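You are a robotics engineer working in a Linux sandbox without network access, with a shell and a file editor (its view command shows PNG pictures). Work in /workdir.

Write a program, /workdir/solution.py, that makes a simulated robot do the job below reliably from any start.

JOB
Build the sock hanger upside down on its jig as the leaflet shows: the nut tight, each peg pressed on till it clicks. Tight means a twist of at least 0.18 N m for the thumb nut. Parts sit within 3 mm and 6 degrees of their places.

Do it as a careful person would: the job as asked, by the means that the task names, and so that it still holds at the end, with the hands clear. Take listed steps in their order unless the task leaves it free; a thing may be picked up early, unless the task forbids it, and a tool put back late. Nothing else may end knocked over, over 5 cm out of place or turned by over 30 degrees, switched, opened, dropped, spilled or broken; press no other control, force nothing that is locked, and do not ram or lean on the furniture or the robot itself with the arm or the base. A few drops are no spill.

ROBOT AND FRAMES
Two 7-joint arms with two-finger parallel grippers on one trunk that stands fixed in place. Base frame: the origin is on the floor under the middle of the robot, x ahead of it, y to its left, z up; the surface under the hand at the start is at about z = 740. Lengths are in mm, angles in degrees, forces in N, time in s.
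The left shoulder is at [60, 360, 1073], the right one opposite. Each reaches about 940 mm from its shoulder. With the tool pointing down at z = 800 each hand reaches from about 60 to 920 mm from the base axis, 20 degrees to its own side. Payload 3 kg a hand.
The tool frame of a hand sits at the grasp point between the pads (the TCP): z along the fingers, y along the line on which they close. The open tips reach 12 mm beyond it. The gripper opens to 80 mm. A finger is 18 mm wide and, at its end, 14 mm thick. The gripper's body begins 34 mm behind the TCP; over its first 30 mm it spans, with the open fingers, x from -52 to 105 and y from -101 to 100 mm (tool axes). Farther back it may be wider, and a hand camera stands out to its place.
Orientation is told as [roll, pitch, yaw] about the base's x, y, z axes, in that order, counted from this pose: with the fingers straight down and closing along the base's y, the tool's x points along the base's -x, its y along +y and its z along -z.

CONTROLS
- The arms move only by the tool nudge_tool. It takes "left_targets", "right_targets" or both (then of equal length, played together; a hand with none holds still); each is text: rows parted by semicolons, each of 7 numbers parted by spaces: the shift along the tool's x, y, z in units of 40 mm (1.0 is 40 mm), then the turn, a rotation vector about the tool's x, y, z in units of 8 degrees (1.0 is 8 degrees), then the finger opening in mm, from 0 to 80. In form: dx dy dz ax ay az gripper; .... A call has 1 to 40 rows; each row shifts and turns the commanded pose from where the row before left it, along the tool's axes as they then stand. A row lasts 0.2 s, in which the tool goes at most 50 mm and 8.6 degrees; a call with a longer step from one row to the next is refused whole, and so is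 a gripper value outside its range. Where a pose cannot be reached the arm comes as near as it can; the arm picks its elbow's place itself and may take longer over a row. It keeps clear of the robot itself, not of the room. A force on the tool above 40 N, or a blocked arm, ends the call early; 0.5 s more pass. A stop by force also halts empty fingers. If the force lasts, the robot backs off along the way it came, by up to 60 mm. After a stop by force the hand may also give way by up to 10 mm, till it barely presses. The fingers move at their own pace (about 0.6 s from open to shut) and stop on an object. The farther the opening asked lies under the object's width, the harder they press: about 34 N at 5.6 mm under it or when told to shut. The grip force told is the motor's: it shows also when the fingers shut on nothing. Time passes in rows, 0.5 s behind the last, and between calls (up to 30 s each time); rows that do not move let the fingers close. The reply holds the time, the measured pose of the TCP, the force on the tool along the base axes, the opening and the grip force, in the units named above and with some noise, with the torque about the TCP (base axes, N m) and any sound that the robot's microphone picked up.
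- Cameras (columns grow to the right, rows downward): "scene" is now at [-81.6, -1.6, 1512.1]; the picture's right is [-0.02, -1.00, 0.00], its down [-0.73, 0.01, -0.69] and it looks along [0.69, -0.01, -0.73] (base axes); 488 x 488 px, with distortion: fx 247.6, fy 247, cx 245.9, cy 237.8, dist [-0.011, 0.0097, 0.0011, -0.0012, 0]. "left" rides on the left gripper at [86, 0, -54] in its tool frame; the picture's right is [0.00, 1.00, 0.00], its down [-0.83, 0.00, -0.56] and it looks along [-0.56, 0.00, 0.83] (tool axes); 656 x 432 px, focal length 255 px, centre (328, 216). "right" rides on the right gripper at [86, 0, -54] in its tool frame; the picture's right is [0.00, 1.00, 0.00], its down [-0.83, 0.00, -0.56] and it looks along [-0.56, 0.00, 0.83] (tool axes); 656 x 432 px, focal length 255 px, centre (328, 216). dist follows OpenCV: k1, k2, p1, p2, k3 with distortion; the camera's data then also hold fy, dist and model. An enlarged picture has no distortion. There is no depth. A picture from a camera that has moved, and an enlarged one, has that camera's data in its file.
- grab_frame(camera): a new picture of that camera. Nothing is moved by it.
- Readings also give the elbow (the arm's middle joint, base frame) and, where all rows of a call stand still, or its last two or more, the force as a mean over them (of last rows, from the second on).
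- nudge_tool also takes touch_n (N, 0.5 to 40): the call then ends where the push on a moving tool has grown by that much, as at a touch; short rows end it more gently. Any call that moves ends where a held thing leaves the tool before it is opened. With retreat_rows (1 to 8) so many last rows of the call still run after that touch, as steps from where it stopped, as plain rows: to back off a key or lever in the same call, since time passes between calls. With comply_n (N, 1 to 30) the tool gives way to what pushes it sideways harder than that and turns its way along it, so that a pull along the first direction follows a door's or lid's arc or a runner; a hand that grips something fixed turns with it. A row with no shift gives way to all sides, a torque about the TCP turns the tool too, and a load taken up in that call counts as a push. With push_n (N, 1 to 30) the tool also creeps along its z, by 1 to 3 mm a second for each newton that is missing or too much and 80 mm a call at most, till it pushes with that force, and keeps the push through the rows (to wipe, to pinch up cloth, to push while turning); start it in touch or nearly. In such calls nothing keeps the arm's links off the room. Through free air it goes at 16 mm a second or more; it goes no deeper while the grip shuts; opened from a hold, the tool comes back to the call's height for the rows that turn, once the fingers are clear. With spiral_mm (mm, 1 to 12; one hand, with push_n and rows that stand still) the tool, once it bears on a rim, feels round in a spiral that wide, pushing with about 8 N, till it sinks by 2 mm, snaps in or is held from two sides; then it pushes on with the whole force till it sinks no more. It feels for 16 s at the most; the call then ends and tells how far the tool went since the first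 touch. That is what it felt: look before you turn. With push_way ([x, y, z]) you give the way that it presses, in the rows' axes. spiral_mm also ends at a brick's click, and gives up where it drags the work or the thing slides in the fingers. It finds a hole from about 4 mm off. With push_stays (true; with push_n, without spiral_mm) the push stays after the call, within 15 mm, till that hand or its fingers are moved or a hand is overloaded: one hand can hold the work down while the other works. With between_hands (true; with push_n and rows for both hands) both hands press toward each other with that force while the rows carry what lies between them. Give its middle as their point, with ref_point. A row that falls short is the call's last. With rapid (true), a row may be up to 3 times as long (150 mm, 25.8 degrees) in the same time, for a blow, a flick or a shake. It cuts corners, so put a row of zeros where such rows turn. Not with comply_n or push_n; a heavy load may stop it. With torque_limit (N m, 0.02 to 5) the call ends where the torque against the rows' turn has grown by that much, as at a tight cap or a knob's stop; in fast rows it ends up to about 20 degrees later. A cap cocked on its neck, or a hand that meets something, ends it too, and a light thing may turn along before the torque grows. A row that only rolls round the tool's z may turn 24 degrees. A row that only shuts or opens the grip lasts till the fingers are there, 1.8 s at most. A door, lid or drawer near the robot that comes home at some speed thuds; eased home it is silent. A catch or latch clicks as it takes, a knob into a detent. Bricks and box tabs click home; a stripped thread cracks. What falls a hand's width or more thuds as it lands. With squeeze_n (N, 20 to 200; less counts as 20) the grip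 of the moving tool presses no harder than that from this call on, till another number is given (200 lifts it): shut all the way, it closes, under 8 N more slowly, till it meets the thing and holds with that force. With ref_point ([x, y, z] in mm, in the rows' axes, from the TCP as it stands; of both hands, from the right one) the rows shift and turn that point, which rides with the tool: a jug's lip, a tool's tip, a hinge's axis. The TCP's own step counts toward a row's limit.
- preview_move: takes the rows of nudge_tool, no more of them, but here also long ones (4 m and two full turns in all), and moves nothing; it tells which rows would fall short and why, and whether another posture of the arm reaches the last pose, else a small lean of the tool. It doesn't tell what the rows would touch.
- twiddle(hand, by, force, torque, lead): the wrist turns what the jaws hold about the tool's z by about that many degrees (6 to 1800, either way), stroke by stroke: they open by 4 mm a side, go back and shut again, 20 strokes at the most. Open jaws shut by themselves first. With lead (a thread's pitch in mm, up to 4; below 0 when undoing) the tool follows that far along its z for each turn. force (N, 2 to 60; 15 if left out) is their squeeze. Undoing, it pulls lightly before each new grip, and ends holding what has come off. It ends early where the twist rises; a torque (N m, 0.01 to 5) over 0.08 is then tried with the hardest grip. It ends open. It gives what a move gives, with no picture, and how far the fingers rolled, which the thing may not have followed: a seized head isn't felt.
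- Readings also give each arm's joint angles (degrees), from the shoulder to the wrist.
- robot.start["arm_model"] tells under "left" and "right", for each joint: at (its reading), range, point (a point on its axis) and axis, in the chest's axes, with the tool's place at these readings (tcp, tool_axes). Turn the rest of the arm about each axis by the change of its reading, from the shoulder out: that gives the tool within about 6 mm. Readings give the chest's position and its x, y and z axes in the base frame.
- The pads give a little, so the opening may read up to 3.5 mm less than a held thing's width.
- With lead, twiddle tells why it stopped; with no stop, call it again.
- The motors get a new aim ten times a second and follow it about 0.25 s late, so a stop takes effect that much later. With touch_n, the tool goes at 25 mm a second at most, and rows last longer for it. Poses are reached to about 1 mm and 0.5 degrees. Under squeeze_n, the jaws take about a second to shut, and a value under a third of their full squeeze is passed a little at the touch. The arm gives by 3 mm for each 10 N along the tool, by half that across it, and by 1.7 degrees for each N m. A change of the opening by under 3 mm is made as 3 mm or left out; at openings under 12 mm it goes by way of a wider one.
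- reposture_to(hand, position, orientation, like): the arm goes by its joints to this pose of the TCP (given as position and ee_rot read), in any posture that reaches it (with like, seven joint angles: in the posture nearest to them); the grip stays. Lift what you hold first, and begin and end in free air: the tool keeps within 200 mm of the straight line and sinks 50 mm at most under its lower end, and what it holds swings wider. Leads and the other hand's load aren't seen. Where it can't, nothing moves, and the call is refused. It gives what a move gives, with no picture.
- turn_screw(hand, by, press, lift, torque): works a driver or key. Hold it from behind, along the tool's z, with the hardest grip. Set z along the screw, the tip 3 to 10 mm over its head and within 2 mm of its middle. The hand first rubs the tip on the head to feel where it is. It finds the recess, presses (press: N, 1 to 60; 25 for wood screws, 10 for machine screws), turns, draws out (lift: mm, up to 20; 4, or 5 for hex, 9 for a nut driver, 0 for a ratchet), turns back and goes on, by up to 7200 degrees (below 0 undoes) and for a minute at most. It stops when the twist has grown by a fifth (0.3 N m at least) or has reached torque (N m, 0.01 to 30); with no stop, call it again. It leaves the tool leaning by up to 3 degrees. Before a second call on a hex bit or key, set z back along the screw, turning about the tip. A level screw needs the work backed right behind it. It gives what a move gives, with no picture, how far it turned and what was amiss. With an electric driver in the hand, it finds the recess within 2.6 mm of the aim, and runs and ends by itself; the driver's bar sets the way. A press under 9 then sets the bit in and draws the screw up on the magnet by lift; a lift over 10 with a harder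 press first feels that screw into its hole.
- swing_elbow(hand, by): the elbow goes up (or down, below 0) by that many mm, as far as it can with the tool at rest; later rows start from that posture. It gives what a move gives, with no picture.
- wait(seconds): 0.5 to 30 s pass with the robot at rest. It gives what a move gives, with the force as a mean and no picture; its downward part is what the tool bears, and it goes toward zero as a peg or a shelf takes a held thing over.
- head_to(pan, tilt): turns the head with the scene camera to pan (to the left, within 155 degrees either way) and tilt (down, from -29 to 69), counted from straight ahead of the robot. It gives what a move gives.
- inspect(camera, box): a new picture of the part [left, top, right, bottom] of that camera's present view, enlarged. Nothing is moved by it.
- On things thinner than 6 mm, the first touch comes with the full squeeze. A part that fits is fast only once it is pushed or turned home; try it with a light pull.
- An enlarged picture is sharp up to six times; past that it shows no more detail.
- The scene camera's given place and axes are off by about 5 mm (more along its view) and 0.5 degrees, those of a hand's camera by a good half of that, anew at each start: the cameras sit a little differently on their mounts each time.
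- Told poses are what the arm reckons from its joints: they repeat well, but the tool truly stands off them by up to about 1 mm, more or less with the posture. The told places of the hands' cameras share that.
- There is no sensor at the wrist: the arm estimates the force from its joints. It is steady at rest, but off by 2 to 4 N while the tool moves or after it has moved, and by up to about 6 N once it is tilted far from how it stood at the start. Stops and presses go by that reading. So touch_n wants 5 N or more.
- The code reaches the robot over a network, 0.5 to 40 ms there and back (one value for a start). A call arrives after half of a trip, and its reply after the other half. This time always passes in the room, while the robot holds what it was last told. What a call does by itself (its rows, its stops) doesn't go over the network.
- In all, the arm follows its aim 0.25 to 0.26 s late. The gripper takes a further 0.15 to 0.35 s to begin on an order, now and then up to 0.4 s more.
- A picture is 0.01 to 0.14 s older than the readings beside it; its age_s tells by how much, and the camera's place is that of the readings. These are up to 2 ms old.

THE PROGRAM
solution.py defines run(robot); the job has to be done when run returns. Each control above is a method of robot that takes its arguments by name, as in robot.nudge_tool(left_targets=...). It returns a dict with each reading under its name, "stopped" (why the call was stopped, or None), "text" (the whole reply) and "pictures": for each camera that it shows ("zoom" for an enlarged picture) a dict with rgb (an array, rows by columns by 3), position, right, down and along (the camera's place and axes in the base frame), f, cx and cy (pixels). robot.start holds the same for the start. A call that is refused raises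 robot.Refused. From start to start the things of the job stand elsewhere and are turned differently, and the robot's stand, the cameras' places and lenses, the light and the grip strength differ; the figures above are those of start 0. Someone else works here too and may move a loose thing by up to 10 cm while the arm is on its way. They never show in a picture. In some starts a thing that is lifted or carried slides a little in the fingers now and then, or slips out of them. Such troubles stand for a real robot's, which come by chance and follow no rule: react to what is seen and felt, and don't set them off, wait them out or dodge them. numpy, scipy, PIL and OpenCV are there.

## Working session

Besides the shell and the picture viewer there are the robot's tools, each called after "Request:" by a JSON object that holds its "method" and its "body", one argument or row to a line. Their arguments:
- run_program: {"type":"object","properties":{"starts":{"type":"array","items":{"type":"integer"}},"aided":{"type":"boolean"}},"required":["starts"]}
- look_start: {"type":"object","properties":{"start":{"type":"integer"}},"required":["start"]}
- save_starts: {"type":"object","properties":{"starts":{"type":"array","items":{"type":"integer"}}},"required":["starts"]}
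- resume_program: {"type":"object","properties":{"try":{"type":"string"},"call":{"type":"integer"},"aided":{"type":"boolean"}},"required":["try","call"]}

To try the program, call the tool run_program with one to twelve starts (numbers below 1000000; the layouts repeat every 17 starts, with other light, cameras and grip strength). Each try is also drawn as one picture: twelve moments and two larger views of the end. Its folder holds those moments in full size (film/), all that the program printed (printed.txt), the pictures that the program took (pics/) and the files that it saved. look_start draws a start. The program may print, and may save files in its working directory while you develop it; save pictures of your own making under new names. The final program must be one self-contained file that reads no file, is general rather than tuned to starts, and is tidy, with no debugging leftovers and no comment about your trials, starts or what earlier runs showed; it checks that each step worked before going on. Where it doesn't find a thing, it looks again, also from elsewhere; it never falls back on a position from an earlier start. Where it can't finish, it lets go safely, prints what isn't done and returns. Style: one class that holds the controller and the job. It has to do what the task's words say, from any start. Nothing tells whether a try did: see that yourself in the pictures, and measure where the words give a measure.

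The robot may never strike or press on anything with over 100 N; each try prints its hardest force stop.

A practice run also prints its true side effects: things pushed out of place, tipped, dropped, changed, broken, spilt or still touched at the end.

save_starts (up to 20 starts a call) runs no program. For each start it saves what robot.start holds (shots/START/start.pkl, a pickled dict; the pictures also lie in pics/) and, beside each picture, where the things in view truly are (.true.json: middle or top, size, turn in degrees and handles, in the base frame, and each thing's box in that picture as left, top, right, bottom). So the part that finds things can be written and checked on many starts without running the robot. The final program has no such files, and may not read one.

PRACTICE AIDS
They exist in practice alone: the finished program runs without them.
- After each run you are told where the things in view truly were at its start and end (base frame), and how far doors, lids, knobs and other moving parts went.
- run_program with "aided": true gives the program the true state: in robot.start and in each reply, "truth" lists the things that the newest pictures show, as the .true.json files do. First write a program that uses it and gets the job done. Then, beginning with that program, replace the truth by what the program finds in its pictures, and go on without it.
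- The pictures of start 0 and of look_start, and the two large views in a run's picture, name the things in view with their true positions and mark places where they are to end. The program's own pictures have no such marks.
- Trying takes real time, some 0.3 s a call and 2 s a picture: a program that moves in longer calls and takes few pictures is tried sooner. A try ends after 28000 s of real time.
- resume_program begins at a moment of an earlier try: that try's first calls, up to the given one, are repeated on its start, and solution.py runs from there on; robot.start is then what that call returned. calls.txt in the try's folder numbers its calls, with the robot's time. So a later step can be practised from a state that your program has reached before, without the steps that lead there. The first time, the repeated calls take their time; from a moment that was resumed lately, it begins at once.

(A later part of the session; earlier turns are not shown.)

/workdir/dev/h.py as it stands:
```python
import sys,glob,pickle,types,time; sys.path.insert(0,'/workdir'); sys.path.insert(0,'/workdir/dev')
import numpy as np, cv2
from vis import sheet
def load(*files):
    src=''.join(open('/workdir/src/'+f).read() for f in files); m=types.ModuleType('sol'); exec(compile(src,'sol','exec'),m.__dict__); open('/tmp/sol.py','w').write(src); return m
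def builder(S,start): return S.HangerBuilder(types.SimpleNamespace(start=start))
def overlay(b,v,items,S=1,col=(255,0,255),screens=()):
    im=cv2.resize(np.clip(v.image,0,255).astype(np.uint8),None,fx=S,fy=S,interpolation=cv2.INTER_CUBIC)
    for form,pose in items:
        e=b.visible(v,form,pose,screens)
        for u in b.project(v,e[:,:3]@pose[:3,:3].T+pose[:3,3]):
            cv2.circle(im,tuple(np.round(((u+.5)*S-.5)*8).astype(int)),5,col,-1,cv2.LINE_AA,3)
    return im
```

```bash
cd /workdir/src; cat c_camera.py d_find.py
```

```text
    # ---- pictures and edge fitting

    @staticmethod
    def camera_pose(picture):
        pose = at(*picture['position'])
        pose[:3, :3] = Rotation.from_matrix(np.c_[picture['right'], picture['down'], picture['along']]).as_matrix()
        return pose

    def view(self, hand, picture=None, pose=None):
        """A hand camera's view from a tool pose: that of a picture, or just its geometry."""
        pose = self.tcp(hand) if pose is None else pose
        data = picture or self.lens[hand]
        return SimpleNamespace(
            pose=pose @ self.mount[hand], f=data['f'], centre=np.array([data['cx'], data['cy']]) - 0.5,
            size=np.array(data['rgb'].shape[1::-1]), fingers=[(self.fingers(self.state[hand + '_grip_width']), pose)],
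            image=picture and cv2.GaussianBlur(picture['rgb'].astype(np.float32), (0, 0), 0.7))

    @staticmethod
    def fingers(width):
        """The two fingers, a little enlarged, as things that hide what lies behind them."""
        pad = block(-9.8, 9.8, -0.5, 15.5, -6.5, 12.5)
        shank = np.vstack([block(-10, 10, 4, 16, -7, -6), block(-15, 15, 18, 42, -46, -45)])
        return shape([(solid + [0, width / 2, 0]) * [1, side, 1] for solid in (pad, shank) for side in (1, -1)], pitch=99)

    def photo(self, hand, points=None, least=0.22):
        """A new view of the hand's camera, enlarged on the points if there are any."""
        if points is None:
            return self.view(hand, self.robot.grab_frame(camera=hand)['pictures'][hand])
        whole = self.view(hand)
        pixels = self.project(whole, points).clip(0, whole.size)
        half = whole.size / 2 * np.clip(((np.ptp(pixels, axis=0) + 36) / whole.size).max(), least, 1)
        middle = np.clip((pixels.min(0) + pixels.max(0)) / 2, half, whole.size - half)
        box = [int(value) for value in (*(middle - half), *(middle + half))]
        return self.view(hand, self.robot.inspect(camera=hand, box=box)['pictures']['zoom'])

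    def calibrate(self, hand):
        """Correct where the camera sits on the hand from the edges of the wide open pads."""
        gap, lines = self.state[hand + '_grip_width'] / 2, []
        for side in (1, -1):
            lines += [((8.8, side * (gap + 9.6), -4.5), (8.8, side * (gap + 9.6), 6), (1, 0, 0)),
                      ((8.8, side * (gap + 2.5), 9.55), (8.8, side * (gap + 8), 9.55), (1, 0, 0)),
                      ((-8.8, side * (gap + 3), -5.7), (-8.8, side * (gap + 8.5), -5.7), (0, 0, -1))]
        to_camera = inv(self.mount[hand])
        pads = shape(lines=[(*carry(to_camera, ends), to_camera[:3, :3] @ normal) for *ends, normal in lines], pitch=0.3)
        views = [self.photo(hand, carry(self.tcp(hand), [[0, side * (gap + 4), 3]])) for side in (1, -1)]
        error = np.eye(4)
        for search, brighter in ((7, 40), (1, 255)):
            dimmed = [SimpleNamespace(**{**vars(view), 'pose': np.eye(4), 'image': np.minimum(
                view.image, np.percentile(view.image, 6, axis=(0, 1)).astype(np.float32) + brighter)}) for view in views]
            error, share = self.fit(dimmed, pads, error, (2, 2, 2, 0.2, 0.2, 0.2), search)
        if share > 0.85:
            self.mount[hand] = self.mount[hand] @ inv(error)
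        return share > 0.85

    @staticmethod
    def project(view, points):
        points = carry(inv(view.pose), points)
        return view.centre + view.f * points[..., :2] / np.maximum(points[..., 2:], 1)

    @staticmethod
    def ground(view, pixels, height):
        """Where the rays through these pixels meet a level plane."""
        flat = (np.asarray(pixels, float) - view.centre) / view.f
        rays = np.concatenate([flat, np.ones_like(flat[..., :1])], -1) @ view.pose[:3, :3].T
        return view.pose[:3, 3] + rays * (height - view.pose[2, 3]) / np.minimum(rays[..., 2:], -1e-3)

    @staticmethod
    def behind(points, eye, form):
        """Which points the solids of a shape hide from the eye, all in the shape's frame."""
        distance = norm(eye - points, axis=1)
        rays, hidden = (eye - points) / distance[:, None], np.zeros(len(points), bool)
        for planes in form.planes:
            rate = rays @ planes[:, :3].T
            crossing = -(points @ planes[:, :3].T + planes[:, 3] + 0.02) / np.where(abs(rate) < 1e-9, 1e-9, rate)
            enter = np.where(rate < 0, crossing, 0.05).max(1).clip(0.05)
            hidden |= enter < np.minimum(np.where(rate >= 0, crossing, np.inf).min(1), distance)
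        return hidden

    def visible(self, view, form, pose, screens=()):
        """The edge samples of a shape that the view should show; screens are (shape, pose) of other things."""
        edges = form.edges
        sight = carry(inv(pose), view.pose[:3, 3]) - edges[:, :3]
        one, other = (sight * edges[:, 6:9]).sum(1) > 0, (sight * edges[:, 9:12]).sum(1) > 0
        pixels = self.project(view, carry(pose, edges[:, :3]))
        framed = ((pixels > 4) & (pixels < view.size - 5)).all(1)
        edges = edges[framed & np.where(edges[:, 12] > 0, one | other, one != other)]
        for screen, place in [(form, pose), *screens]:
            points = carry(inv(place) @ pose, edges[:, :3])
            edges = edges[~self.behind(points, carry(inv(place), view.pose[:3, 3]), screen)]
        return edges

    def across(self, view, edges, pose):
        """The pixels of edge samples and the directions across the edges there."""
        pixels = self.project(view, carry(pose, edges[:, :3]))
        along = self.project(view, carry(pose, edges[:, :3] + 0.1 * edges[:, 3:6])) - pixels
        return pixels, along[:, ::-1] * [1, -1] / (norm(along, axis=1, keepdims=True) + 1e-9)

    @staticmethod
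    def sample(image, pixels):
        pixels = pixels.astype(np.float32)
        return cv2.remap(image, pixels[..., 0], pixels[..., 1], cv2.INTER_LINEAR, borderMode=cv2.BORDER_REPLICATE)

    def best_shift(self, view, pixels, normals, reach):
        """Move all samples together onto the picture's edges."""
        step = max(1.0, reach / 20)
        image = cv2.GaussianBlur(view.image, (0, 0), 0.7 * step)
        line = np.arange(-int(reach / step), int(reach / step) + 1) * step
        shifts = np.stack(np.meshgrid(line, line), -1).reshape(-1, 2)
        few = slice(None, None, max(1, len(pixels) // 200))
        slope = sum(self.sample(cv2.Sobel(image, cv2.CV_32F, 1 - axis, axis) * step / 8, pixels[few, None] + shifts)
                    * normals[few, axis, None, None] for axis in (0, 1))
        score = np.sqrt(norm(slope, axis=2).clip(0, 40)).mean(0) * (1 - 0.15 * (shifts ** 2).sum(1) / reach ** 2)
        return pixels + shifts[score.argmax()], np.ones(len(pixels))

    def nearest_edges(self, view, pixels, normals, reach):
        """Move each sample onto the strongest edge near it; also give the trust in that edge."""
        line = np.arange(-reach - 2, reach + 2.01, 0.5)
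        grid = pixels[:, None] + normals[:, None] * line[:, None]
        profile = sum(self.sample(view.image, grid + aside * normals[:, None, ::-1] * [1, -1])
                      for aside in (-1.5, 0, 1.5)) / 3
        slope = 2 * norm(gaussian_filter1d(profile, 1.2, axis=1, order=1), axis=2)
        peaks = (slope[:, 1:-1] > slope[:, :-2]) & (slope[:, 1:-1] >= slope[:, 2:])
        score = peaks * np.sqrt(slope[:, 1:-1]) * np.exp(-(line[1:-1] / reach) ** 2)
        best = score.argmax(1) + 1
        before, peak, after = (slope[np.arange(len(pixels)), best + k] for k in (-1, 0, 1))
        distance = line[best] + (0.25 * (before - after) / np.minimum(before - 2 * peak + after, -1e-6)).clip(-0.5, 0.5)
        return pixels + normals * distance[:, None], np.clip((peak - 2) / 4, 0, 1) * (score.max(1) > 0)

    def fit(self, views, form, pose, leeway, search, screens=(), pivot=None):
        """Fit a shape's edges to pictures, starting up to `search` mm off.

        The leeway tells how freely the shape may shift and turn along its own axes, or those of
        the pivot. Returned are the pose and the share of the visible edge samples that were found.
        """
        leeway, step = np.array(leeway, float) + 1e-4, np.zeros(6)
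        pivot = pose if pivot is None else pivot
        arm = inv(pivot) @ pose
        for stage, distance in enumerate((search, 2.0, 1.2, 0.7, 0.5, 0.4)):
            now, matches = pivot @ offset(step) @ arm, []
            for view in views:
                edges = self.visible(view, form, now, screens)
                if len(edges) >= 10:
                    scale = view.f / np.median(carry(inv(view.pose) @ now, edges[:, :3])[:, 2])
                    reach = max(2.0, min(distance, search) * scale)
                    pixels, normals = self.across(view, edges, now)
                    found, trust = (self.nearest_edges if stage else self.best_shift)(view, pixels, normals, reach)
                    tolerance = np.full(len(edges), max(0.6, reach / 3) if stage else 50.0)
                    weight = trust * 12 / len(edges) / max(0.3, 0.15 * scale) ** 2 / (1 if stage else 9)
                    matches.append((view, carry(arm, edges[:, :3]), found, normals, trust, tolerance, weight))
            if not matches:
                return pose, 0.0
            trust, tolerance, weight = (np.concatenate([match[k] for match in matches]) for k in (4, 5, 6))

            def misses(trial):
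                return np.concatenate([((self.project(seen, carry(pivot @ offset(trial), points)) - goal) * way).sum(1)
                                       for seen, points, goal, way, *_ in matches])

            for _ in range(4):
                miss = misses(step)
                slopes = np.array([(misses(step + tiny) - miss) / 0.01 for tiny in np.eye(6) * 0.01]).T
                weights = weight / (1 + (miss / tolerance) ** 2)
                step = step - np.linalg.solve(slopes.T @ (slopes * weights[:, None]) + np.diag(leeway ** -2),
                                              slopes.T @ (weights * miss) + step / leeway ** 2)
        return pivot @ offset(step) @ arm, np.mean(trust * (abs(miss) < 2 * tolerance))

    # ---- finding things

    def silhouette(self, view, things, grow=0, corner=(0, 0), size=None):
        """The pixels that these (shape, pose) pairs cover, in the picture or in a window of it."""
        canvas = np.zeros((view.size if size is None else size)[::-1], np.uint8)
        for form, pose in things:
            for solid in form.solids:
                pixels = (self.project(view, carry(pose, solid)) - corner).clip(-3000, 3000)
                cv2.fillConvexPoly(canvas, cv2.convexHull(np.int32(pixels.round())), 1)
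        return cv2.dilate(canvas, np.ones((2 * grow + 1,) * 2, np.uint8)) > 0

    def placed(self, things):
        return [(self.shapes[thing.kind], thing.pose) for thing in things]

    @staticmethod
    def colour_masks(view):
        """The pixels of each colour, with the grey table as the measure of the light."""
        pixels = view.image[::4, ::4].reshape(-1, 3)
        saturation = np.ptp(pixels, axis=1) / (pixels.max(1) + 1)
        grey = np.median(pixels[saturation <= min(0.25, np.median(saturation))], axis=0)
        hue, sat, value = cv2.split(cv2.cvtColor(view.image / grey, cv2.COLOR_RGB2HSV))
        around = cv2.medianBlur(np.uint8(value[::4, ::4].clip(0, 2.5) * 100), 35)
        level = value * 100 / np.maximum(cv2.resize(around, value.shape[::-1]), 1)
        lit = value > 0.25
        return {
            'teal': (hue > 150) & (hue < 200) & (sat > 0.35) & lit,
            'blue': (hue > 205) & (hue < 255) & (sat > 0.36) & lit,
            'red': ((hue < 14) | (hue > 340)) & (sat > 0.5) & lit,
            'yellow': (hue > 37) & (hue < 68) & (sat > 0.8 - 0.02 * (hue - 37).clip(0, 12)) & lit,
            'wood': (hue > 18) & (hue < 48) & (sat > 0.24) & (sat < 0.75),
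            'white': (level > 1.17) & (sat < 0.2),
            'black': (level < 0.55) & (value < 0.5) & (sat < 0.35),
        }

    def supports(self, view, pixel):
        """The heights of the tops that a thing seen at this pixel may lie on."""
        heights = [TABLE]
        for thing in self.loose + self.built:
            if thing.kind in ('board', 'jig'):
                top = self.cloud(thing)[:, 2].max()
                x, y, _ = abs(carry(inv(thing.pose), self.ground(view, pixel, top + 15)))
                if thing.kind == 'board' and x < 82 and y < 44:
                    heights = [top + 0.3]
                elif thing.kind == 'jig' and max(x, y) < 130 and min(x, y) < 40:
                    heights.append(top + 8)
        return heights

    def lay_over(self, view, kind, weights, pixel, rest, period, height):
        """The pose, lying in a given way near a pixel, whose silhouette gathers the most weight."""
        form = self.shapes[kind]
        middle = carry(rest, form.middle)
        spot = self.ground(view, pixel, height + middle[2])
        span = norm(form.edges[:, :3] - form.middle, axis=1).max()
        half = int(1.4 * span * view.f / (view.pose[2, 3] - spot[2])) + 4
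        corner = np.int32(pixel) - half
        window = cv2.getRectSubPix(weights, (3 * half, 3 * half), tuple(corner + half - 0.5))
        best = (-np.inf, None)
        for yaw in np.arange(0, period, np.clip(250 / span, 4, 12)):
            pose = at(*spot) @ turn('z', yaw) @ at(*-middle) @ rest
            stamp = self.silhouette(view, [(form, pose)], corner=corner, size=(2 * half, 2 * half))
            _, score, _, place = cv2.minMaxLoc(cv2.matchTemplate(window, np.float32(stamp), cv2.TM_CCORR))
            if score > best[0]:
                best = score, at(*self.ground(view, pixel + place - half / 2, spot[2]) - spot) @ pose
        return best

    def explain(self, wide, close, kind, blob, weights, screens):
        """How well a thing of this kind explains a blob, and in which pose."""
        form, pixel = self.shapes[kind], np.argwhere(blob).mean(0)[::-1]
        heights = [TABLE] if COLOURS[kind] == 'wood' else self.supports(wide, pixel)
        guesses = [self.lay_over(wide, kind, weights, pixel, *rest, height)
                   for rest in resting_poses(kind) for height in heights]
        most, best = max(score for score, _ in guesses), (0.0, None)
        for guess in [pose for score, pose in guesses if score >= 0.6 * most]:
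            middle = carry(guess, form.middle)
            standing_peg = kind in PEGS and slant(guess) < 45
            for yaw in range(0, 180, 20) if standing_peg else (0, 180) if kind in ('arm', *PEGS) else (0,):
                pose = at(*middle) @ turn('z', yaw) @ at(*-middle) @ guess
                pose, share = self.fit_lying(close, kind, pose, 5, screens)
                cover = self.silhouette(wide, [(form, pose)])
                near = blob & self.silhouette(wide, [(form, pose)], grow=12)
                overlap = (cover & blob).sum() / max(1, (cover & (weights != 0) | near).sum())
                quality = share * np.sqrt(overlap) * (1 if slant(pose) < 45 else 0.93)
                if quality > best[0] and (cover & blob).sum() > 0.4 * cover.sum():
                    best = quality, pose
        return best

    def fit_lying(self, view, kind, pose, search, screens):
        """Fit a thing that stays on its level top, whichever of its sides it lies on."""
        upward = abs(pose[2, :3]) > 0.8
        leeway = np.r_[np.where(upward, 0, 4), np.where(upward, 10, 0)]
        return self.fit([view], self.shapes[kind], pose, leeway, search, screens)

    def close_up(self, hand, wide, blob, close_ups):
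        """An enlarged view of a blob; one that was taken already is used again."""
        rim = cv2.dilate(np.uint8(blob), np.ones((11, 11), np.uint8))
        points = self.ground(wide, np.argwhere(rim)[:, ::-1], TABLE)
        for view in close_ups:
            pixels = self.project(view, points)
            if (pixels > 0).all() and (pixels < view.size).all():
                return view
        close_ups.append(self.photo(hand, points, least=0.3))
        return close_ups[-1]

    @staticmethod
    def below(view, point, slope):
        return norm((point - view.pose[:3, 3])[:2]) < slope * (view.pose[2, 3] - TABLE)

    def detect(self, hand, wide, kind, masks, close_ups):
        """The things of a kind that the view shows from above, apart from those known already."""
        colour, form = COLOURS[kind], self.shapes[kind]
        screens = wide.fingers + self.placed(self.built)
        hidden = self.silhouette(wide, screens, grow=3)
        known = self.placed(thing for thing in self.built + self.loose if thing.kind == kind)
        own = masks[colour] & ~self.silhouette(wide, known, grow=4)
        if colour in ('white', 'black', 'wood'):
            own &= ~hidden
        hidden |= np.any([masks[other] for other in ('teal', *PEGS)], axis=0)
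        weights = np.float32(np.where(own, 1, np.where(hidden, 0, -1)))
        weights[[0, -1]] = weights[:, [0, -1]] = 0
        own = cv2.morphologyEx(np.uint8(own), cv2.MORPH_OPEN, np.ones((3, 3), np.uint8))
        count, labels = cv2.connectedComponents(cv2.dilate(own, np.ones((13 if colour == 'wood' else 3,) * 2, np.uint8)))
        found = []
        for label in range(1, count):
            blob = (labels == label) & (own > 0)
            while blob.any() and not (blob[[1, -2]].any() or blob[:, [1, -2]].any()):
                spot = self.ground(wide, np.argwhere(blob).mean(0)[::-1], TABLE)
                size = blob.sum() / max(1, self.silhouette(wide, [(form, at(*spot))]).sum())
                reach = min(norm((spot - self.shoulder(side))[:2]) for side in HANDS)
                if not (self.below(wide, spot, 0.75) and reach < 960 and 0.35 < size < (8 if kind in PEGS else 3)):
                    break
                close = wide if colour == 'wood' else self.close_up(hand, wide, blob, close_ups)
                quality, pose = self.explain(wide, close, kind, blob, weights, screens)
                if quality < 0.4:
                    break
                found.append(SimpleNamespace(kind=kind, pose=pose, quality=quality))
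                cover = self.silhouette(wide, [(form, pose)], grow=4)
                blob, weights[cover] = blob & ~cover, 0
        return sorted(found, key=lambda thing: -thing.quality)

    def look_from_above(self, x, y):
        """Bring a hand's camera over a point, with the hand that is at work if it reaches there."""
        poses = {hand: at(x, y, TABLE + 215) @ turn('z', self.bearing(hand, (x, y))) @ tool(-47, 0, 0, 0, 30)
                 for hand in HANDS}
        hand = max(HANDS, key=lambda side: self.stretch(side, poses[side])[0] + 90 * (side not in self.parked))
        self.travel(hand, self.within_reach(hand, poses[hand]), 80)
        return hand, self.photo(hand)

    def survey(self, x, y):
        """Look down at a point and note anew the loose things that lie round it."""
        hand, wide = self.look_from_above(x, y)
        masks, close_ups = self.colour_masks(wide), []
        covered = self.silhouette(wide, wide.fingers, grow=12)
        for thing in list(self.loose):
            middle = carry(thing.pose, self.shapes[thing.kind].middle)
            column, row = np.int32(self.project(wide, middle).clip(0, wide.size - 1))
            if self.below(wide, middle, 0.6) and not covered[row, column]:
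                self.forget(thing)
        for kind in ('board', 'arm', 'disc', 'nut', *PEGS):
            wanted = self.count(kind) - sum(thing.kind == kind for thing in self.built)
            found = self.detect(hand, wide, kind, masks, close_ups) if wanted else []
            older = [thing for thing in self.loose if thing.kind == kind]
            for thing in (found + older)[wanted:]:
                self.forget(thing)
            self.loose += found[:wanted]

    def forget(self, thing):
        self.loose = [other for other in self.loose if other is not thing]

    @staticmethod
    def count(kind):
        return 4 if kind in ('arm', 'yellow', 'blue') else 1

    def stations(self):
        """Points that the cameras look down on to cover the table within the arms' reach."""
        return [(x, y * side) for x, y in ((740, 220), (640, 60), (860, 120), (640, 400), (860, 400), (700, 580))
                for side in (1, -1)]

    def search(self, kind):
        """Look over the table till every loose thing of a kind is known."""
        for x, y in sorted(self.stations(), key=lambda point: (point[1] > 0) == (kind in PEGS)):
            if sum(thing.kind == kind for thing in self.loose + self.built) >= self.count(kind):
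                break
            self.survey(x, y)
            boards = [thing for thing in self.loose if thing.kind == 'board']
            if kind in PEGS and boards and 50 < norm(boards[0].pose[:2, 3] - (x, y)) < 250:
                self.survey(*boards[0].pose[:2, 3])
        things = [thing for thing in self.loose if thing.kind == kind]
        if not things:
            raise RuntimeError('no %s was found' % self.title(kind))
        return things

    def find_jig(self):
        """Find the jig and the hub on it; the hub's frame has its y axis along the jig's slot."""
        for x, y in [(720, -10)] + self.stations():
            hand, wide = self.look_from_above(x, y)
            for jig in self.detect(hand, wide, 'jig', self.colour_masks(wide), []):
                jig.pose = max((jig.pose @ turn('z', angle) for angle in (0, 90, 180, 270)), key=lambda pose: pose[0, 0])
                hub = SimpleNamespace(kind='hub', pose=jig.pose @ at(z=75.5), parent=None)
                close = self.photo(hand, self.cloud(hub))
                hub.pose, share = self.fit([close], self.shapes['hub'], hub.pose, (3, 3, 0, 0, 0, 2), 4, close.fingers)
                if share > 0.4:
                    jig.parent = None
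                    self.jig, self.hub, self.built = jig, hub, [jig, hub]
                    return
        raise RuntimeError('the jig with its hub was not found')
```

```bash
cd /workdir/src; cat e_plan.py
```

```text
    # ---- choosing grasps

    @staticmethod
    def tip(lean):
        """How far the lowest corner of a leaning finger lies under the TCP."""
        return 12 * np.cos(np.radians(lean)) + 8.8 * np.sin(np.radians(abs(lean)))

    @staticmethod
    def symmetry(kind):
        return [turn('z', angle) for angle in range(0, 360, 360 if kind == 'arm' else 180 if kind in PEGS else 15)]

    @staticmethod
    def gap(boxes, points):
        """The least distance between points and boxes, up to 25 mm."""
        points = points[((points > boxes[:, 0].min(0) - 25) & (points < boxes[:, 1].max(0) + 25)).all(1)]
        outside = np.maximum(boxes[:, None, 0] - points, points - boxes[:, None, 1]).clip(0)
        return np.sqrt((outside ** 2).sum(2).min(initial=625))

    def obstacles(self, *apart):
        """Points on all things but the given ones, drawn out downward so that they stand for a way from above."""
        points = np.vstack([self.cloud(thing) for thing in self.built + self.loose
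                            if not any(thing is other for other in apart)])
        points = np.vstack([points - [0, 0, depth] for depth in (0, 12, 28, 48)])
        return points[np.unique(points[:, :3] // 2 @ [1e6, 1e3, 1], return_index=True)[1]]

    def effort(self, hand, pose, opening, obstacles, margin=2.5):
        """A cost that grows as a tool pose nears the arm's limits or the things round it; endless past them."""
        spare, roll, wrist = self.stretch(hand, pose)
        boxes = hand_boxes(opening)
        if spare < margin or not -200 < roll < 117 or carry(pose, self.corners(boxes[:6]))[:, 2].min() < TABLE + 3:
            return np.inf
        room = min(self.gap(boxes, carry(inv(pose), obstacles)), norm(obstacles - wrist, axis=1).min() - 75)
        return np.inf if room < margin else 14 / room + 8 / spare + max(0, roll - 95) / 12

    def grasps(self, thing):
        """Ways to hold a thing: a cost, the tool's pose in the thing's frame, and the width."""
        kind, leans = thing.kind, (0, 10, 20, 27, 33, 38, 42, 46)
        if slant(thing.pose) > 45:
            ways = self.lying_grasps(thing) if kind in ('nut', *PEGS) else []
        elif kind == 'arm':
            ways = [(abs(lean) / 20 + (x + 22) / 25, tool(x, 0, self.tip(lean) + 2, side, lean), 16)
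                    for x, side, lean in product((-22, -12, 0, 16), (0, 180), (-12, *leans[:6]))]
        elif kind in PEGS:
            ways = [(lean / 15 + (z - 52) / 8, tool(0, 0, z, 0, lean), 11.8)
                    for z, lean in product((52, 57), (0, 8, 15, 19, 26, 33, 40, 43))]
        else:
            floor, width = (3.8, 20) if kind == 'disc' else (1.5, 29)
            ways = [(lean / 20, tool(0, 0, floor + self.tip(lean), 0, lean), width) for lean in leans]
        own = self.shapes[kind].edges[:, :3]
        return [way for way in ways if self.gap(hand_boxes(0)[:6], carry(inv(way[1]), own)) > 2]

    def lying_grasps(self, thing):
        """Leaning grasps on a thing that has fallen over, from which a turn of the hand stands it up."""
        kind, pose = thing.kind, thing.pose
        side, floor = np.degrees(np.arctan2(pose[1, 2], pose[0, 2])), self.cloud(thing)[:, 2].min()
        on_edge = abs(pose[2, 0]) > 0.7
        places = [(6, 29)] if kind == 'nut' else [(z, 11.8 if on_edge else 20.6 - 0.208 * (z - 7)) for z in (24, 33, 42)]
        ways = []
        for (height, width), way, lean in product(places, (0, 180), (-25, -18, 35, 42, 48)):
            x, y, z = carry(pose, [0, 0, height])
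            grasp = tool(x, y, max(z, floor + self.tip(lean) + 1.2), side + way, lean)
            ways.append((abs(lean) / 40, inv(pose) @ grasp, width))
        return ways

    def plan(self, things, seat, *apart):
        """The best way to bring one of the things into the pose of a seat, or None."""
        options, ends = [], {}
        for thing in things:
            obstacles, upright = self.obstacles(thing, *apart), slant(thing.pose) <= 45
            turns = self.symmetry(thing.kind)
            for hand, (number, (cost, grasp, width)) in product(HANDS, enumerate(self.grasps(thing))):
                if (hand, number) not in ends or not upright:
                    ends[hand, number] = min(((self.effort(hand, seat @ twist @ grasp, width + 9, obstacles), seat @ twist)
                                              for twist in turns), key=lambda end: end[0])
                give, goal = ends[hand, number]
                for twist, (play, extra) in product(turns if upright else turns[:1], ((11, 0), (6, 1.5))):
                    if give < np.inf:
                        take = self.effort(hand, thing.pose @ twist @ grasp, width + play, obstacles)
                        options.append(SimpleNamespace(
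                            cost=cost + extra + take + give + 0.5 * (hand in self.parked), hand=hand, thing=thing,
                            grasp=twist @ grasp, goal=goal @ inv(twist), width=width, opening=width + play))
        for option in sorted(options, key=lambda option: option.cost)[:40]:
            if option.cost < np.inf and all(self.posture(option.hand, pose @ option.grasp)[1] < 0.5
                                            for pose in (option.thing.pose, option.goal)):
                return option
        return None

    def free_places(self, thing):
        """Upright poses for a thing on bare table beside the jig, the nearest first."""
        obstacles = self.obstacles(thing)[:, :2]
        room = 25 + norm(self.shapes[thing.kind].box[1, :2])
        spots = [carry(self.jig.pose, [x, y * side, 0])
                 for x, y, side in product((-130, -90, -30, 30), (90, 130, 190, 250, 310), (1, -1))]
        spots = [spot for spot in spots if norm(obstacles - spot[:2], axis=1).min() > room]
        spots.sort(key=lambda spot: norm(spot[:2] - thing.pose[:2, 3]) + 2 * (spot[0] - self.jig.pose[0, 3]))
        yaws = range(0, 360 // len(self.symmetry(thing.kind)), 45)
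        return [at(*spot[:2], TABLE) @ turn('z', yaw) for spot in spots for yaw in yaws]

    def plan_detour(self, things, seat):
        """A way to set one of the things down, upright, where it can be taken to the seat."""
        for thing in things:
            obstacles = self.obstacles(thing)
            if any(self.effort(hand, thing.pose @ twist @ grasp, width + 6, obstacles) < np.inf
                   for hand, twist, (_, grasp, width) in product(HANDS, self.symmetry(thing.kind), self.grasps(thing))):
                for place in self.free_places(thing):
                    first = self.plan([thing], place)
                    if first and self.plan([SimpleNamespace(kind=thing.kind, pose=first.goal)], seat, thing):
                        return first
        return None

    def plan_drag(self, things, seat):
        """A way to draw one of the things into the open with one fingertip of the wide open hand."""
        for thing in things:
            obstacles, body = self.obstacles(thing), self.cloud(thing)
            top = np.r_[carry(thing.pose, self.shapes[thing.kind].middle)[:2], body[:, 2].max()]
            presses = []
            for hand, side, lean, finger in product(HANDS, range(0, 360, 10), (-10, 0, 10, 22, 33, 44, 52), (47, -47)):
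                pose = tool(0, 0, 0, side, lean)
                pose = at(*top - carry(pose, [-5.5 * np.sign(lean), finger, 12])) @ pose
                presses.append((self.effort(hand, pose, 80, obstacles, 4), hand, pose))
            presses = sorted((press for press in presses if press[0] < np.inf), key=lambda press: press[0])[:12]
            options = []
            for angle in range(0, 360, 30):
                way = carry(turn('z', angle), [70, 0, 0])
                steps = [at(*way * share) for share in (0.1, 0.25, 0.5, 0.75, 1)]
                if min(cKDTree(obstacles).query(carry(step, body))[0].min() for step in steps) < 4:
                    continue
                for cost, hand, pose in presses:
                    cost += sum(self.effort(hand, step @ pose, 80, obstacles, 4) for step in steps) / 3
                    options.append(SimpleNamespace(cost=cost, hand=hand, thing=thing, start=pose, way=way))
            tried = []
            for option in sorted(options, key=lambda option: option.cost):
                if option.cost < np.inf and not any(option.way is way for way in tried):
                    tried.append(option.way)
                    moved = SimpleNamespace(kind=thing.kind, pose=at(*option.way) @ thing.pose)
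                    if self.plan([moved], seat, thing):
                        return option
        return None
```

```bash
cd /workdir/src; cat f_job.py t_dev.py; cat ../dev/rp.py ../dev/ed.py
```

```text
    # ---- handling one part

    def measure(self, hand, form, pose, leeway, search, apart=()):
        """Fit a shape in a new close view, with the fingers, their load and the built parts in the way."""
        screens = self.placed(thing for thing in self.built if not any(thing is other for other in apart))
        if self.held and form is not self.shapes[self.held.kind]:
            screens.append((self.shapes[self.held.kind], self.tcp(hand) @ self.held.in_hand))
        whole = self.view(hand)
        seen = self.visible(whole, form, pose, whole.fingers + screens)
        if len(seen) < 10:
            return pose, 0.0
        view = self.photo(hand, carry(pose, seen[:, :3]))
        return self.fit([view], form, pose, leeway, search, view.fingers + screens)

    def pick(self, plan):
        """Look at the thing once more from close by, take it and lift it."""
        hand, thing = plan.hand, plan.thing
        self.travel(hand, self.within_reach(hand, at(z=45) @ thing.pose @ plan.grasp), plan.opening)
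        view = self.photo(hand, self.cloud(thing), least=0.3)
        screens = view.fingers + self.placed(other for other in self.built + self.loose if other is not thing)
        pose, share = self.fit_lying(view, thing.kind, thing.pose, 5, screens)
        if share < 0.45:
            raise RuntimeError('the %s is not where it was seen' % self.title(thing.kind))
        thing.pose = pose
        grasp = pose @ plan.grasp
        self.move(hand, at(z=16) @ grasp, pace=10)
        if self.feel_down(hand, grasp, (6, 8)) > 3:
            raise RuntimeError('the hand met something on its way to the %s' % self.title(thing.kind))
        width = self.grip(hand, 0)
        if not -4 < width - plan.width < 2.5:
            raise RuntimeError('the fingers did not get hold of the %s' % self.title(thing.kind))
        thing.in_hand, thing.width, thing.hand = inv(self.tcp(hand)) @ pose, width, hand
        thing.in_hand[1, 3] = inv(plan.grasp)[1, 3]
        self.forget(thing)
        self.held = thing
        self.move(hand, self.within_reach(hand, at(z=16) @ self.tcp(hand)), pace=5)

    def check_hold(self):
        """Measure how the held part sits in the fingers, where it can slide down and swing."""
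        thing = self.held
        form, tcp = self.shapes[thing.kind], self.tcp(thing.hand)
        view = self.photo(thing.hand, carry(tcp @ thing.in_hand, form.edges[:, :3]), least=0.3)
        pivot = at(*tcp[:3, 3]) @ turn('z', np.degrees(np.arctan2(-tcp[0, 1], tcp[1, 1])))
        pose, share = self.fit([view], form, tcp @ thing.in_hand, (0.4, 0.3, 1.5, 0.2, 1.5, 0.3), 1, view.fingers, pivot)
        for swing in (0, 8, -8, 18, -18, 30, -30):
            if share < 0.7:
                start = tcp @ turn('y', swing) @ thing.in_hand
                other, found = self.fit([view], form, start, (1.5, 0.3, 5, 0.3, 5, 0.3), 6, view.fingers, pivot)
                if found - 0.08 > share:
                    pose, share = other, found - 0.08
        if share < 0.35:
            raise RuntimeError('the %s sits badly in the fingers' % self.title(thing.kind))
        thing.in_hand = inv(tcp) @ pose

    def group(self, base):
        """A built part with those that sit close on it, and their common shape in its frame."""
        members = [base] + [thing for thing in self.built if thing.parent is base and thing.kind != 'arm']
        edges, planes = [], []
        for thing in members:
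            form, pose = self.shapes[thing.kind], inv(base.pose) @ thing.pose
            vectors = (form.edges[:, :12].reshape(-1, 4, 3) @ pose[:3, :3].T).reshape(-1, 12)
            edges.append(np.c_[vectors[:, :3] + pose[:3, 3], vectors[:, 3:], form.edges[:, 12]])
            planes += [faces @ inv(pose) for faces in form.planes]
        return members, SimpleNamespace(edges=np.vstack(edges), planes=planes)

    def relocate(self, thing, pose):
        for child in self.built:
            if child.parent is thing:
                self.relocate(child, pose @ inv(thing.pose) @ child.pose)
        thing.pose = pose

    def locate(self, hand, base):
        """Measure anew a built part that another one is to go on."""
        members, form = self.group(base)
        pose, share = self.measure(hand, form, base.pose, (2, 2, 0, 0, 0, 2), 4, members)
        if share < 0.35:
            raise RuntimeError('the %s on the jig could not be measured' % base.kind)
        self.relocate(base, pose)

    def viewpoint(self, hand, goal, base, seat):
        """A tool pose near the goal from which the camera sees the seat past the fingers and their load."""
        members, form = self.group(base)
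        near = norm(carry(inv(seat) @ base.pose, form.edges[:, :3]) - self.hole(self.held.kind), axis=1) < 32
        form.edges = form.edges[near][::3]
        screens = self.placed(thing for thing in self.built if not any(thing is other for other in members))
        load, obstacles = self.shapes[self.held.kind], self.obstacles()
        heading = turn('z', np.degrees(np.arctan2(goal[1, 0], goal[0, 0])))
        best = (-np.inf, None)
        for back, aside, height in product((0, 25, 50, 90), (0, 35, -35), (22, 45, 75)):
            above = at(z=ENTRY[self.held.kind] + height) @ goal
            pose = self.within_reach(hand, at(*carry(heading, [-back, aside, 0])) @ above)
            halfway = at(*(pose - above)[:3, 3] / 2) @ above
            if (back or aside) and min(min(self.gap(hand_boxes(self.held.width), carry(inv(step), obstacles)),
                                           self.gap(load.box[None], carry(inv(step @ self.held.in_hand), obstacles)))
                                       for step in (pose, halfway)) < 9:
                continue
            view = self.view(hand, pose=pose)
            seen = self.visible(view, form, base.pose, view.fingers + screens + [(load, pose @ self.held.in_hand)])
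            score = np.log(len(seen) + 1) - norm((pose - goal)[:3, 3]) / 150
            best = max(best, (score, pose), key=lambda option: option[0])
        return best[1]

    @staticmethod
    def hole(kind):
        return np.array([-50.0 if kind == 'arm' else 0.0, 0.0, 0.0])

    def feel_down(self, hand, goal, forces):
        """Go on to a pose till something is felt, and again with each further force; return the height left."""
        for force in forces:
            if not self.move(hand, goal, pace=2.5, touch_n=force) or self.tcp(hand)[2, 3] < goal[2, 3] + 2.5:
                break
        return self.tcp(hand)[2, 3] - goal[2, 3]

    def lower(self, hand, goal, entry, forces=(6, 9)):
        """Bring the tool straight down on a goal, feeling for contact; return how far it stays above."""
        level = max(self.tcp(hand)[2, 3] - goal[2, 3], entry + 14)
        self.move(hand, self.within_reach(hand, at(z=level) @ goal), at(z=entry + 14) @ goal, pace=20)
        self.move(hand, at(z=entry + 3) @ goal, pace=3)
        return self.feel_down(hand, at(z=-1.5) @ goal, forces) - 1.5

    def press(self, hand, goal, entry):
        """Set a peg on its stud and press it till it clicks; tell whether it did."""
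        self.clicked = False
        if self.lower(hand, goal, entry, (6,)) < entry + 3:
            for force in (26, 35):
                if not self.clicked:
                    self.move(hand, at(z=-30) @ goal, pace=1.6, touch_n=force)
        return self.clicked

    def release(self, hand, lift):
        """Let go of the held part and rise clear of it."""
        thing, self.held = self.held, None
        self.move(hand, self.tcp(hand), pace=5)
        self.grip(hand, thing.width + 10)
        self.move(hand, at(z=10) @ self.tcp(hand), pace=5)
        self.move(hand, self.within_reach(hand, at(z=lift - 10) @ self.tcp(hand)), pace=20)
        return thing

    def set_down(self, place):
        """Stand the held part on the table."""
        hand = self.held.hand
        self.travel(hand, self.within_reach(hand, at(z=30) @ place @ inv(self.held.in_hand)))
        self.check_hold()
        if self.lower(hand, place @ inv(self.held.in_hand), 0) > 4:
            raise RuntimeError('something lies where the %s was to be set down' % self.title(self.held.kind))
        thing = self.release(hand, 60)
        thing.pose = place
        self.loose.append(thing)

    def install(self, base, seat):
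        """Put the held part on its seat, which is given in the frame of the part that carries it."""
        hand, kind = self.held.hand, self.held.kind
        view = self.viewpoint(hand, base.pose @ seat @ inv(self.held.in_hand), base, base.pose @ seat)
        self.travel(hand, view)
        for _ in range(3):
            self.check_hold()
            self.locate(hand, base)
            goal = base.pose @ seat @ inv(self.held.in_hand)
            if kind in ('disc', 'nut'):
                facing = np.degrees(np.arctan2(view[1, 1], view[0, 1]) - np.arctan2(goal[1, 1], goal[0, 1]))
                goal = base.pose @ seat @ turn('z', facing) @ inv(self.held.in_hand)
            if self.effort(hand, goal, self.held.width + 9, self.obstacles(), 0.5) == np.inf:
                raise RuntimeError('the %s cannot be brought to its seat as it is held' % self.title(kind))
            if self.press(hand, goal, ENTRY[kind]) if kind in PEGS else self.lower(hand, goal, ENTRY[kind]) < 3:
                break
            above = at(z=view[2, 3] - self.tcp(hand)[2, 3]) @ self.tcp(hand)
            self.move(hand, at(z=12) @ self.tcp(hand), self.within_reach(hand, above), view, pace=10, rest=2)
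        else:
            raise RuntimeError('the %s did not go home' % self.title(kind))
        thing = self.release(hand, view[2, 3] - goal[2, 3])
        self.move(hand, view, pace=20, rest=2)
        self.locate(hand, base)
        thing.pose, share = self.measure(hand, self.shapes[kind], base.pose @ seat, (2, 2, 2, 2, 2, 3), 4)
        error = inv(base.pose @ seat) @ thing.pose
        shift = norm(carry(error, self.shapes[kind].middle) - self.shapes[kind].middle)
        if kind not in PEGS and (share < 0.35 or shift > 3.5 or slant(error) > 4.5):
            self.loose.append(thing)
            raise RuntimeError('the %s does not sit right' % self.title(kind))
        thing.pose, thing.parent = base.pose @ seat, base
        self.built.append(thing)

    def drag(self, plan):
        """Press a fingertip on a flat thing and draw it over the table."""
        hand, thing = plan.hand, plan.thing
        self.travel(hand, self.within_reach(hand, at(z=30) @ plan.start), 80)
        self.lower(hand, at(z=-2) @ plan.start, 2, (6,))
        goal = at(*plan.way) @ self.tcp(hand)
        self.move(hand, goal, pace=4, push_n=7, push_way=list(-self.tcp(hand)[2, :3]))
        self.pressing.clear()
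        self.move(hand, self.within_reach(hand, at(z=30) @ self.tcp(hand)), pace=10)
        self.survey(*thing.pose[:2, 3] + plan.way[:2])

    def fit_part(self, kind, base, seat):
        """Bring a loose part of a kind onto a seat, first moving it to where it can be taken if need be."""
        for _ in range(5):
            things, goal = self.search(kind), base.pose @ seat
            if plan := self.plan([thing for thing in things if slant(thing.pose) <= 45], goal):
                self.pick(plan)
                return self.install(base, inv(base.pose) @ plan.goal)
            if plan := self.plan_detour(things, goal):
                self.pick(plan)
                self.set_down(plan.goal)
            elif plan := self.plan_drag(things, goal):
                self.drag(plan)
            else:
                break
        raise RuntimeError('no way was found to take the %s' % self.title(kind))

    def recover(self):
        """After a mishap: free the hand, and look again where things may have changed."""
        for hand in set(HANDS) - self.parked:
            x, y = self.tcp(hand)[:2, 3]
            if self.held:
                self.move(hand, self.safe(hand, self.tcp(hand)), pace=15)
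                self.held.pose = self.tcp(hand) @ self.held.in_hand
                self.set_down(self.place_for_held())
            else:
                if self.opening[hand] == 0:
                    self.grip(hand, self.state[hand + '_grip_width'] + 10)
                self.survey(x, y)

    def place_for_held(self):
        thing, obstacles = self.held, self.obstacles()
        for place, twist in product(self.free_places(thing), self.symmetry(thing.kind)):
            if self.effort(thing.hand, place @ twist @ inv(thing.in_hand), thing.width + 10, obstacles) < 6:
                return place @ twist
        raise RuntimeError('there is no place to set the %s down' % self.title(thing.kind))

    def attempt(self, step, *arguments):
        """Do a step, putting things right and trying again when it goes wrong."""
        for count in range(5):
            try:
                if count:
                    self.recover()
                return step(*arguments)
            except (RuntimeError, self.robot.Refused) as trouble:
                reason = str(trouble)
                print('Trouble:', reason)
        raise RuntimeError(reason)

    # ---- the job

    def tighten(self):
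        """Run the nut down its thread till the twist shows it tight."""
        nut = next(thing for thing in self.built if thing.kind == 'nut')
        hand = max(HANDS, key=lambda side: self.stretch(side, nut.pose @ tool(0, 0, 10, 180))[0])
        above = self.within_reach(hand, self.hub.pose @ tool(0, 0, 92, 180))
        self.travel(hand, above, 42)
        tight = False
        for _ in range(6):
            nut.pose, share = self.measure(hand, self.shapes['nut'], nut.pose, (2, 2, 3, 0.5, 0.5, 1), 5, [nut])
            self.locate(hand, self.hub)
            height = (inv(self.hub.pose) @ nut.pose)[2, 3] - 22
            if tight and height < 2:
                nut.pose = self.hub.pose @ at(z=22)
                return
            self.lower(hand, self.hub.pose @ tool(0, 0, 35 + 0.6 * np.clip(height, 0, THREAD), 180), 10)
            self.pressing.clear()
            stops = 0
            for _ in range(5):
                if stops < 2:
                    self.state = self.robot.twiddle(hand=hand, by=1200, force=15, torque=TORQUE, lead=PITCH)
                    stops += 'torque asked' in (self.state['stopped'] or '')
            tight = stops == 2
            self.opening[hand] = 44
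            self.move(hand, self.jig.pose @ tool(0, 0, self.tcp(hand)[2, 3] - TABLE, 180), pace=2, rest=1)
            self.grip(hand, 0)
            self.grip(hand, 42)
            self.move(hand, above, pace=15, rest=2)
            nut.pose = self.hub.pose @ at(z=22)
        raise RuntimeError('the nut did not come tight')

    def build(self):
        self.park(*HANDS)
        for hand in HANDS:
            if not self.calibrate(hand):
                print('calibration failed', hand)
        self.find_jig()
        hub = self.hub
        for angle in (0, 270, 90, 180):
            self.attempt(self.fit_part, 'arm', hub, turn('z', angle) @ at(69))
        self.attempt(self.fit_part, 'disc', hub, at(z=10))
        self.attempt(self.fit_part, 'nut', hub, at(z=22 + THREAD))
        self.attempt(self.tighten)
        self.attempt(self.fit_part, 'red', hub, at(z=36.5) @ turn('z', 90))
        arms = sorted((thing for thing in self.built if thing.kind == 'arm'), key=lambda arm: -arm.pose[:2, 3] @ (2, 1))
        for (kind, x), arm in product((('yellow', 5), ('blue', 49)), arms):
            self.attempt(self.fit_part, kind, arm, at(x, 0, 10.5))
        self.park(*HANDS)


def run(robot):
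    HangerBuilder(robot).build()


class Recorder:
    def __init__(s, robot):
        s.r = robot; s.start = robot.start; s.Refused = robot.Refused; s.log = []; s.fits = {}
    def __getattr__(s, name):
        def call(**kw):
            try: r = getattr(s.r, name)(**kw)
            except s.Refused as e:
                s.log.append((name, kw, str(e))); raise
            lite = dict(r); lite['pictures'] = {k: {a: b for a, b in p.items() if a != 'rgb'} for k, p in r.get('pictures', {}).items()}
            s.log.append((name, kw, lite))
            return r
        return call


def instrument(b, rec, out):
    import time
    def note(*a): out.append('[%d] ' % len(rec.log) + ' '.join(str(x) for x in a))
    def fmt(M): return '%s%s' % (M[:3, 3].round(1).tolist(), spin(M).round(1).tolist())
    def wrap(name, after):
        f = getattr(b, name)
        def g(*a, **k):
            try: r = f(*a, **k)
            except RuntimeError as e:
                if name in ('move', 'pick', 'install', 'fit_part'): note('!!', name, e)
                raise
            after(r, *a, **k); return r
        setattr(b, name, g)
    def mv(r, hand, *poses, **k):
        S = b.state
        note('  move', hand[0], S['t'], S[hand + '_position'], (b.tcp(hand) - poses[-1])[:3, 3].round(1).tolist() if poses else '', k.get('touch_n', ''), 'STOP' if S['stopped'] else '', 'F', S[hand + '_force'], 'w', S[hand + '_grip_width'], S.get('heard', ''), 'q', np.round(S[hand + '_joint angles']).astype(int).tolist())
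    wrap('move', mv)
    last = {}
    def ft(r, views, form, pose, *a, **k):
        last['fit'] = '%s %.2f' % (fmt(inv(pose) @ r[0]), r[1])
        kind = next((n for n, f in b.shapes.items() if f is form), 'group')
        rec.fits.setdefault(len(rec.log), []).append((kind, pose, r[0], r[1]))
    wrap('fit', ft)
    wrap('measure', lambda r, *a, **k: note(' measure', last['fit']))
    wrap('check_hold', lambda r: note(' hold', last['fit']))
    wrap('pick', lambda r, p: note(' picked', last['fit']))
    wrap('calibrate', lambda r, h: note('cal', h, last['fit']))
    wrap('locate', lambda r, h, base: note(' locate', base.kind, fmt(base.pose)))
    wrap('lower', lambda r, *a: note(' lower %.1f' % r))
    wrap('press', lambda r, h, g, e: note(' press', r, (b.tcp(h) - g)[:3, 3].round(1).tolist()))
    wrap('survey', lambda r, x, y: note('survey', round(x), round(y), ['%s %d %d %d y%d s%d q%.2f' % (t.kind, *t.pose[:3, 3], np.degrees(np.arctan2(t.pose[1, 0], t.pose[0, 0])), slant(t.pose), t.quality) for t in b.loose if norm(t.pose[:2, 3] - (x, y)) < 170]))
    def pl(p, *a):
        if p: note('PLAN', p.thing.kind, p.hand, 'cost %.1f' % p.cost, p.thing.pose[:3, 3].round().tolist(), '->', p.goal[:3, 3].round().tolist(), 'grasp', p.grasp[:3, 3].round().tolist(), 'lean %.0f' % (180 - slant(p.grasp)), 'open', p.opening)
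    wrap('plan', pl)
    wrap('plan_drag', lambda p, *a: p and note('DRAG', p.hand, fmt(p.start), p.way.round(), '%.1f' % p.cost))
    return note


def run(robot):
    import pickle, traceback
    rec = Recorder(robot); out = []
    b = HangerBuilder(rec); instrument(b, rec, out)
    try: b.build()
    except Exception: print(traceback.format_exc()[-500:])
    finally:
        pickle.dump(dict(start=robot.start, log=rec.log, fits=rec.fits, mount=b.mount), open('log.pkl', 'wb')); open('trace.txt', 'w').write('\n'.join(out) + '\n')
"""rp.py RUN_START n1 n2 ...: overlays of the last fit made on the picture of these calls (from fits.pkl)"""
from h import *
from PIL import Image
NS=types.SimpleNamespace
def sol(): return load('a_head.py','b_motion.py','c_camera.py','d_find.py','e_plan.py','f_job.py')
class Run:
    def __init__(s,name,S=None):
        s.dir=glob.glob('/workdir/runs/'+name)[0]; d=pickle.load(open(s.dir+'/log.pkl','rb')); s.start=d['start']; s.log=d['log']; s.fits=d.get('fits',{}); s.S=S or sol()
        s.b=builder(s.S,s.start); s.b.mount=d.get('mount',s.b.mount); s.d=d
        fs=sorted((f for f in glob.glob(s.dir+'/pics/*.png') if '/000_' not in f),key=lambda f:int(f.split('/')[-1].split('_')[0])); ns=[n for n,l in enumerate(s.log,1) if isinstance(l[2],dict) and l[2]['pictures']]; s.files=dict(zip(ns,fs))
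    def view(s,n):
        name,kw,r=s.log[n-1]; hand=kw['camera']; key='zoom' if name=='inspect' else hand
        pic=dict(r['pictures'][key]); pic['rgb']=np.array(Image.open(s.files[n]).convert('RGB'))
        s.b.state=next(l[2] for l in s.log[:n][::-1] if isinstance(l[2],dict) and hand+'_position' in l[2])
        return s.b.view(hand,pic)
if __name__=='__main__':
    R=Run(sys.argv[1]); ims=[]
    for n in map(int,sys.argv[2:]):
        v=R.view(n); fs=R.fits.get(n,[]); items=[]
        if fs:
            kind,p0,p1,share=max(fs,key=lambda f:f[3]); print(n,kind,len(fs),'%.2f'%share)
            if kind in R.b.shapes: items=[(R.b.shapes[kind],p1)]
        ims.append(overlay(R.b,v,items,screens=v.fingers))
    sheet(ims,cols=2)
def sub(f,a,b):
    f='/workdir/src/'+f; s=open(f).read(); assert s.count(a)>=1,(f,a); open(f,'w').write(s.replace(a,b))
def between(f,a,b,new):
    f='/workdir/src/'+f; s=open(f).read(); i=s.index(a); j=s.index(b,i) if b else len(s); open(f,'w').write(s[:i]+new+s[j:])
```

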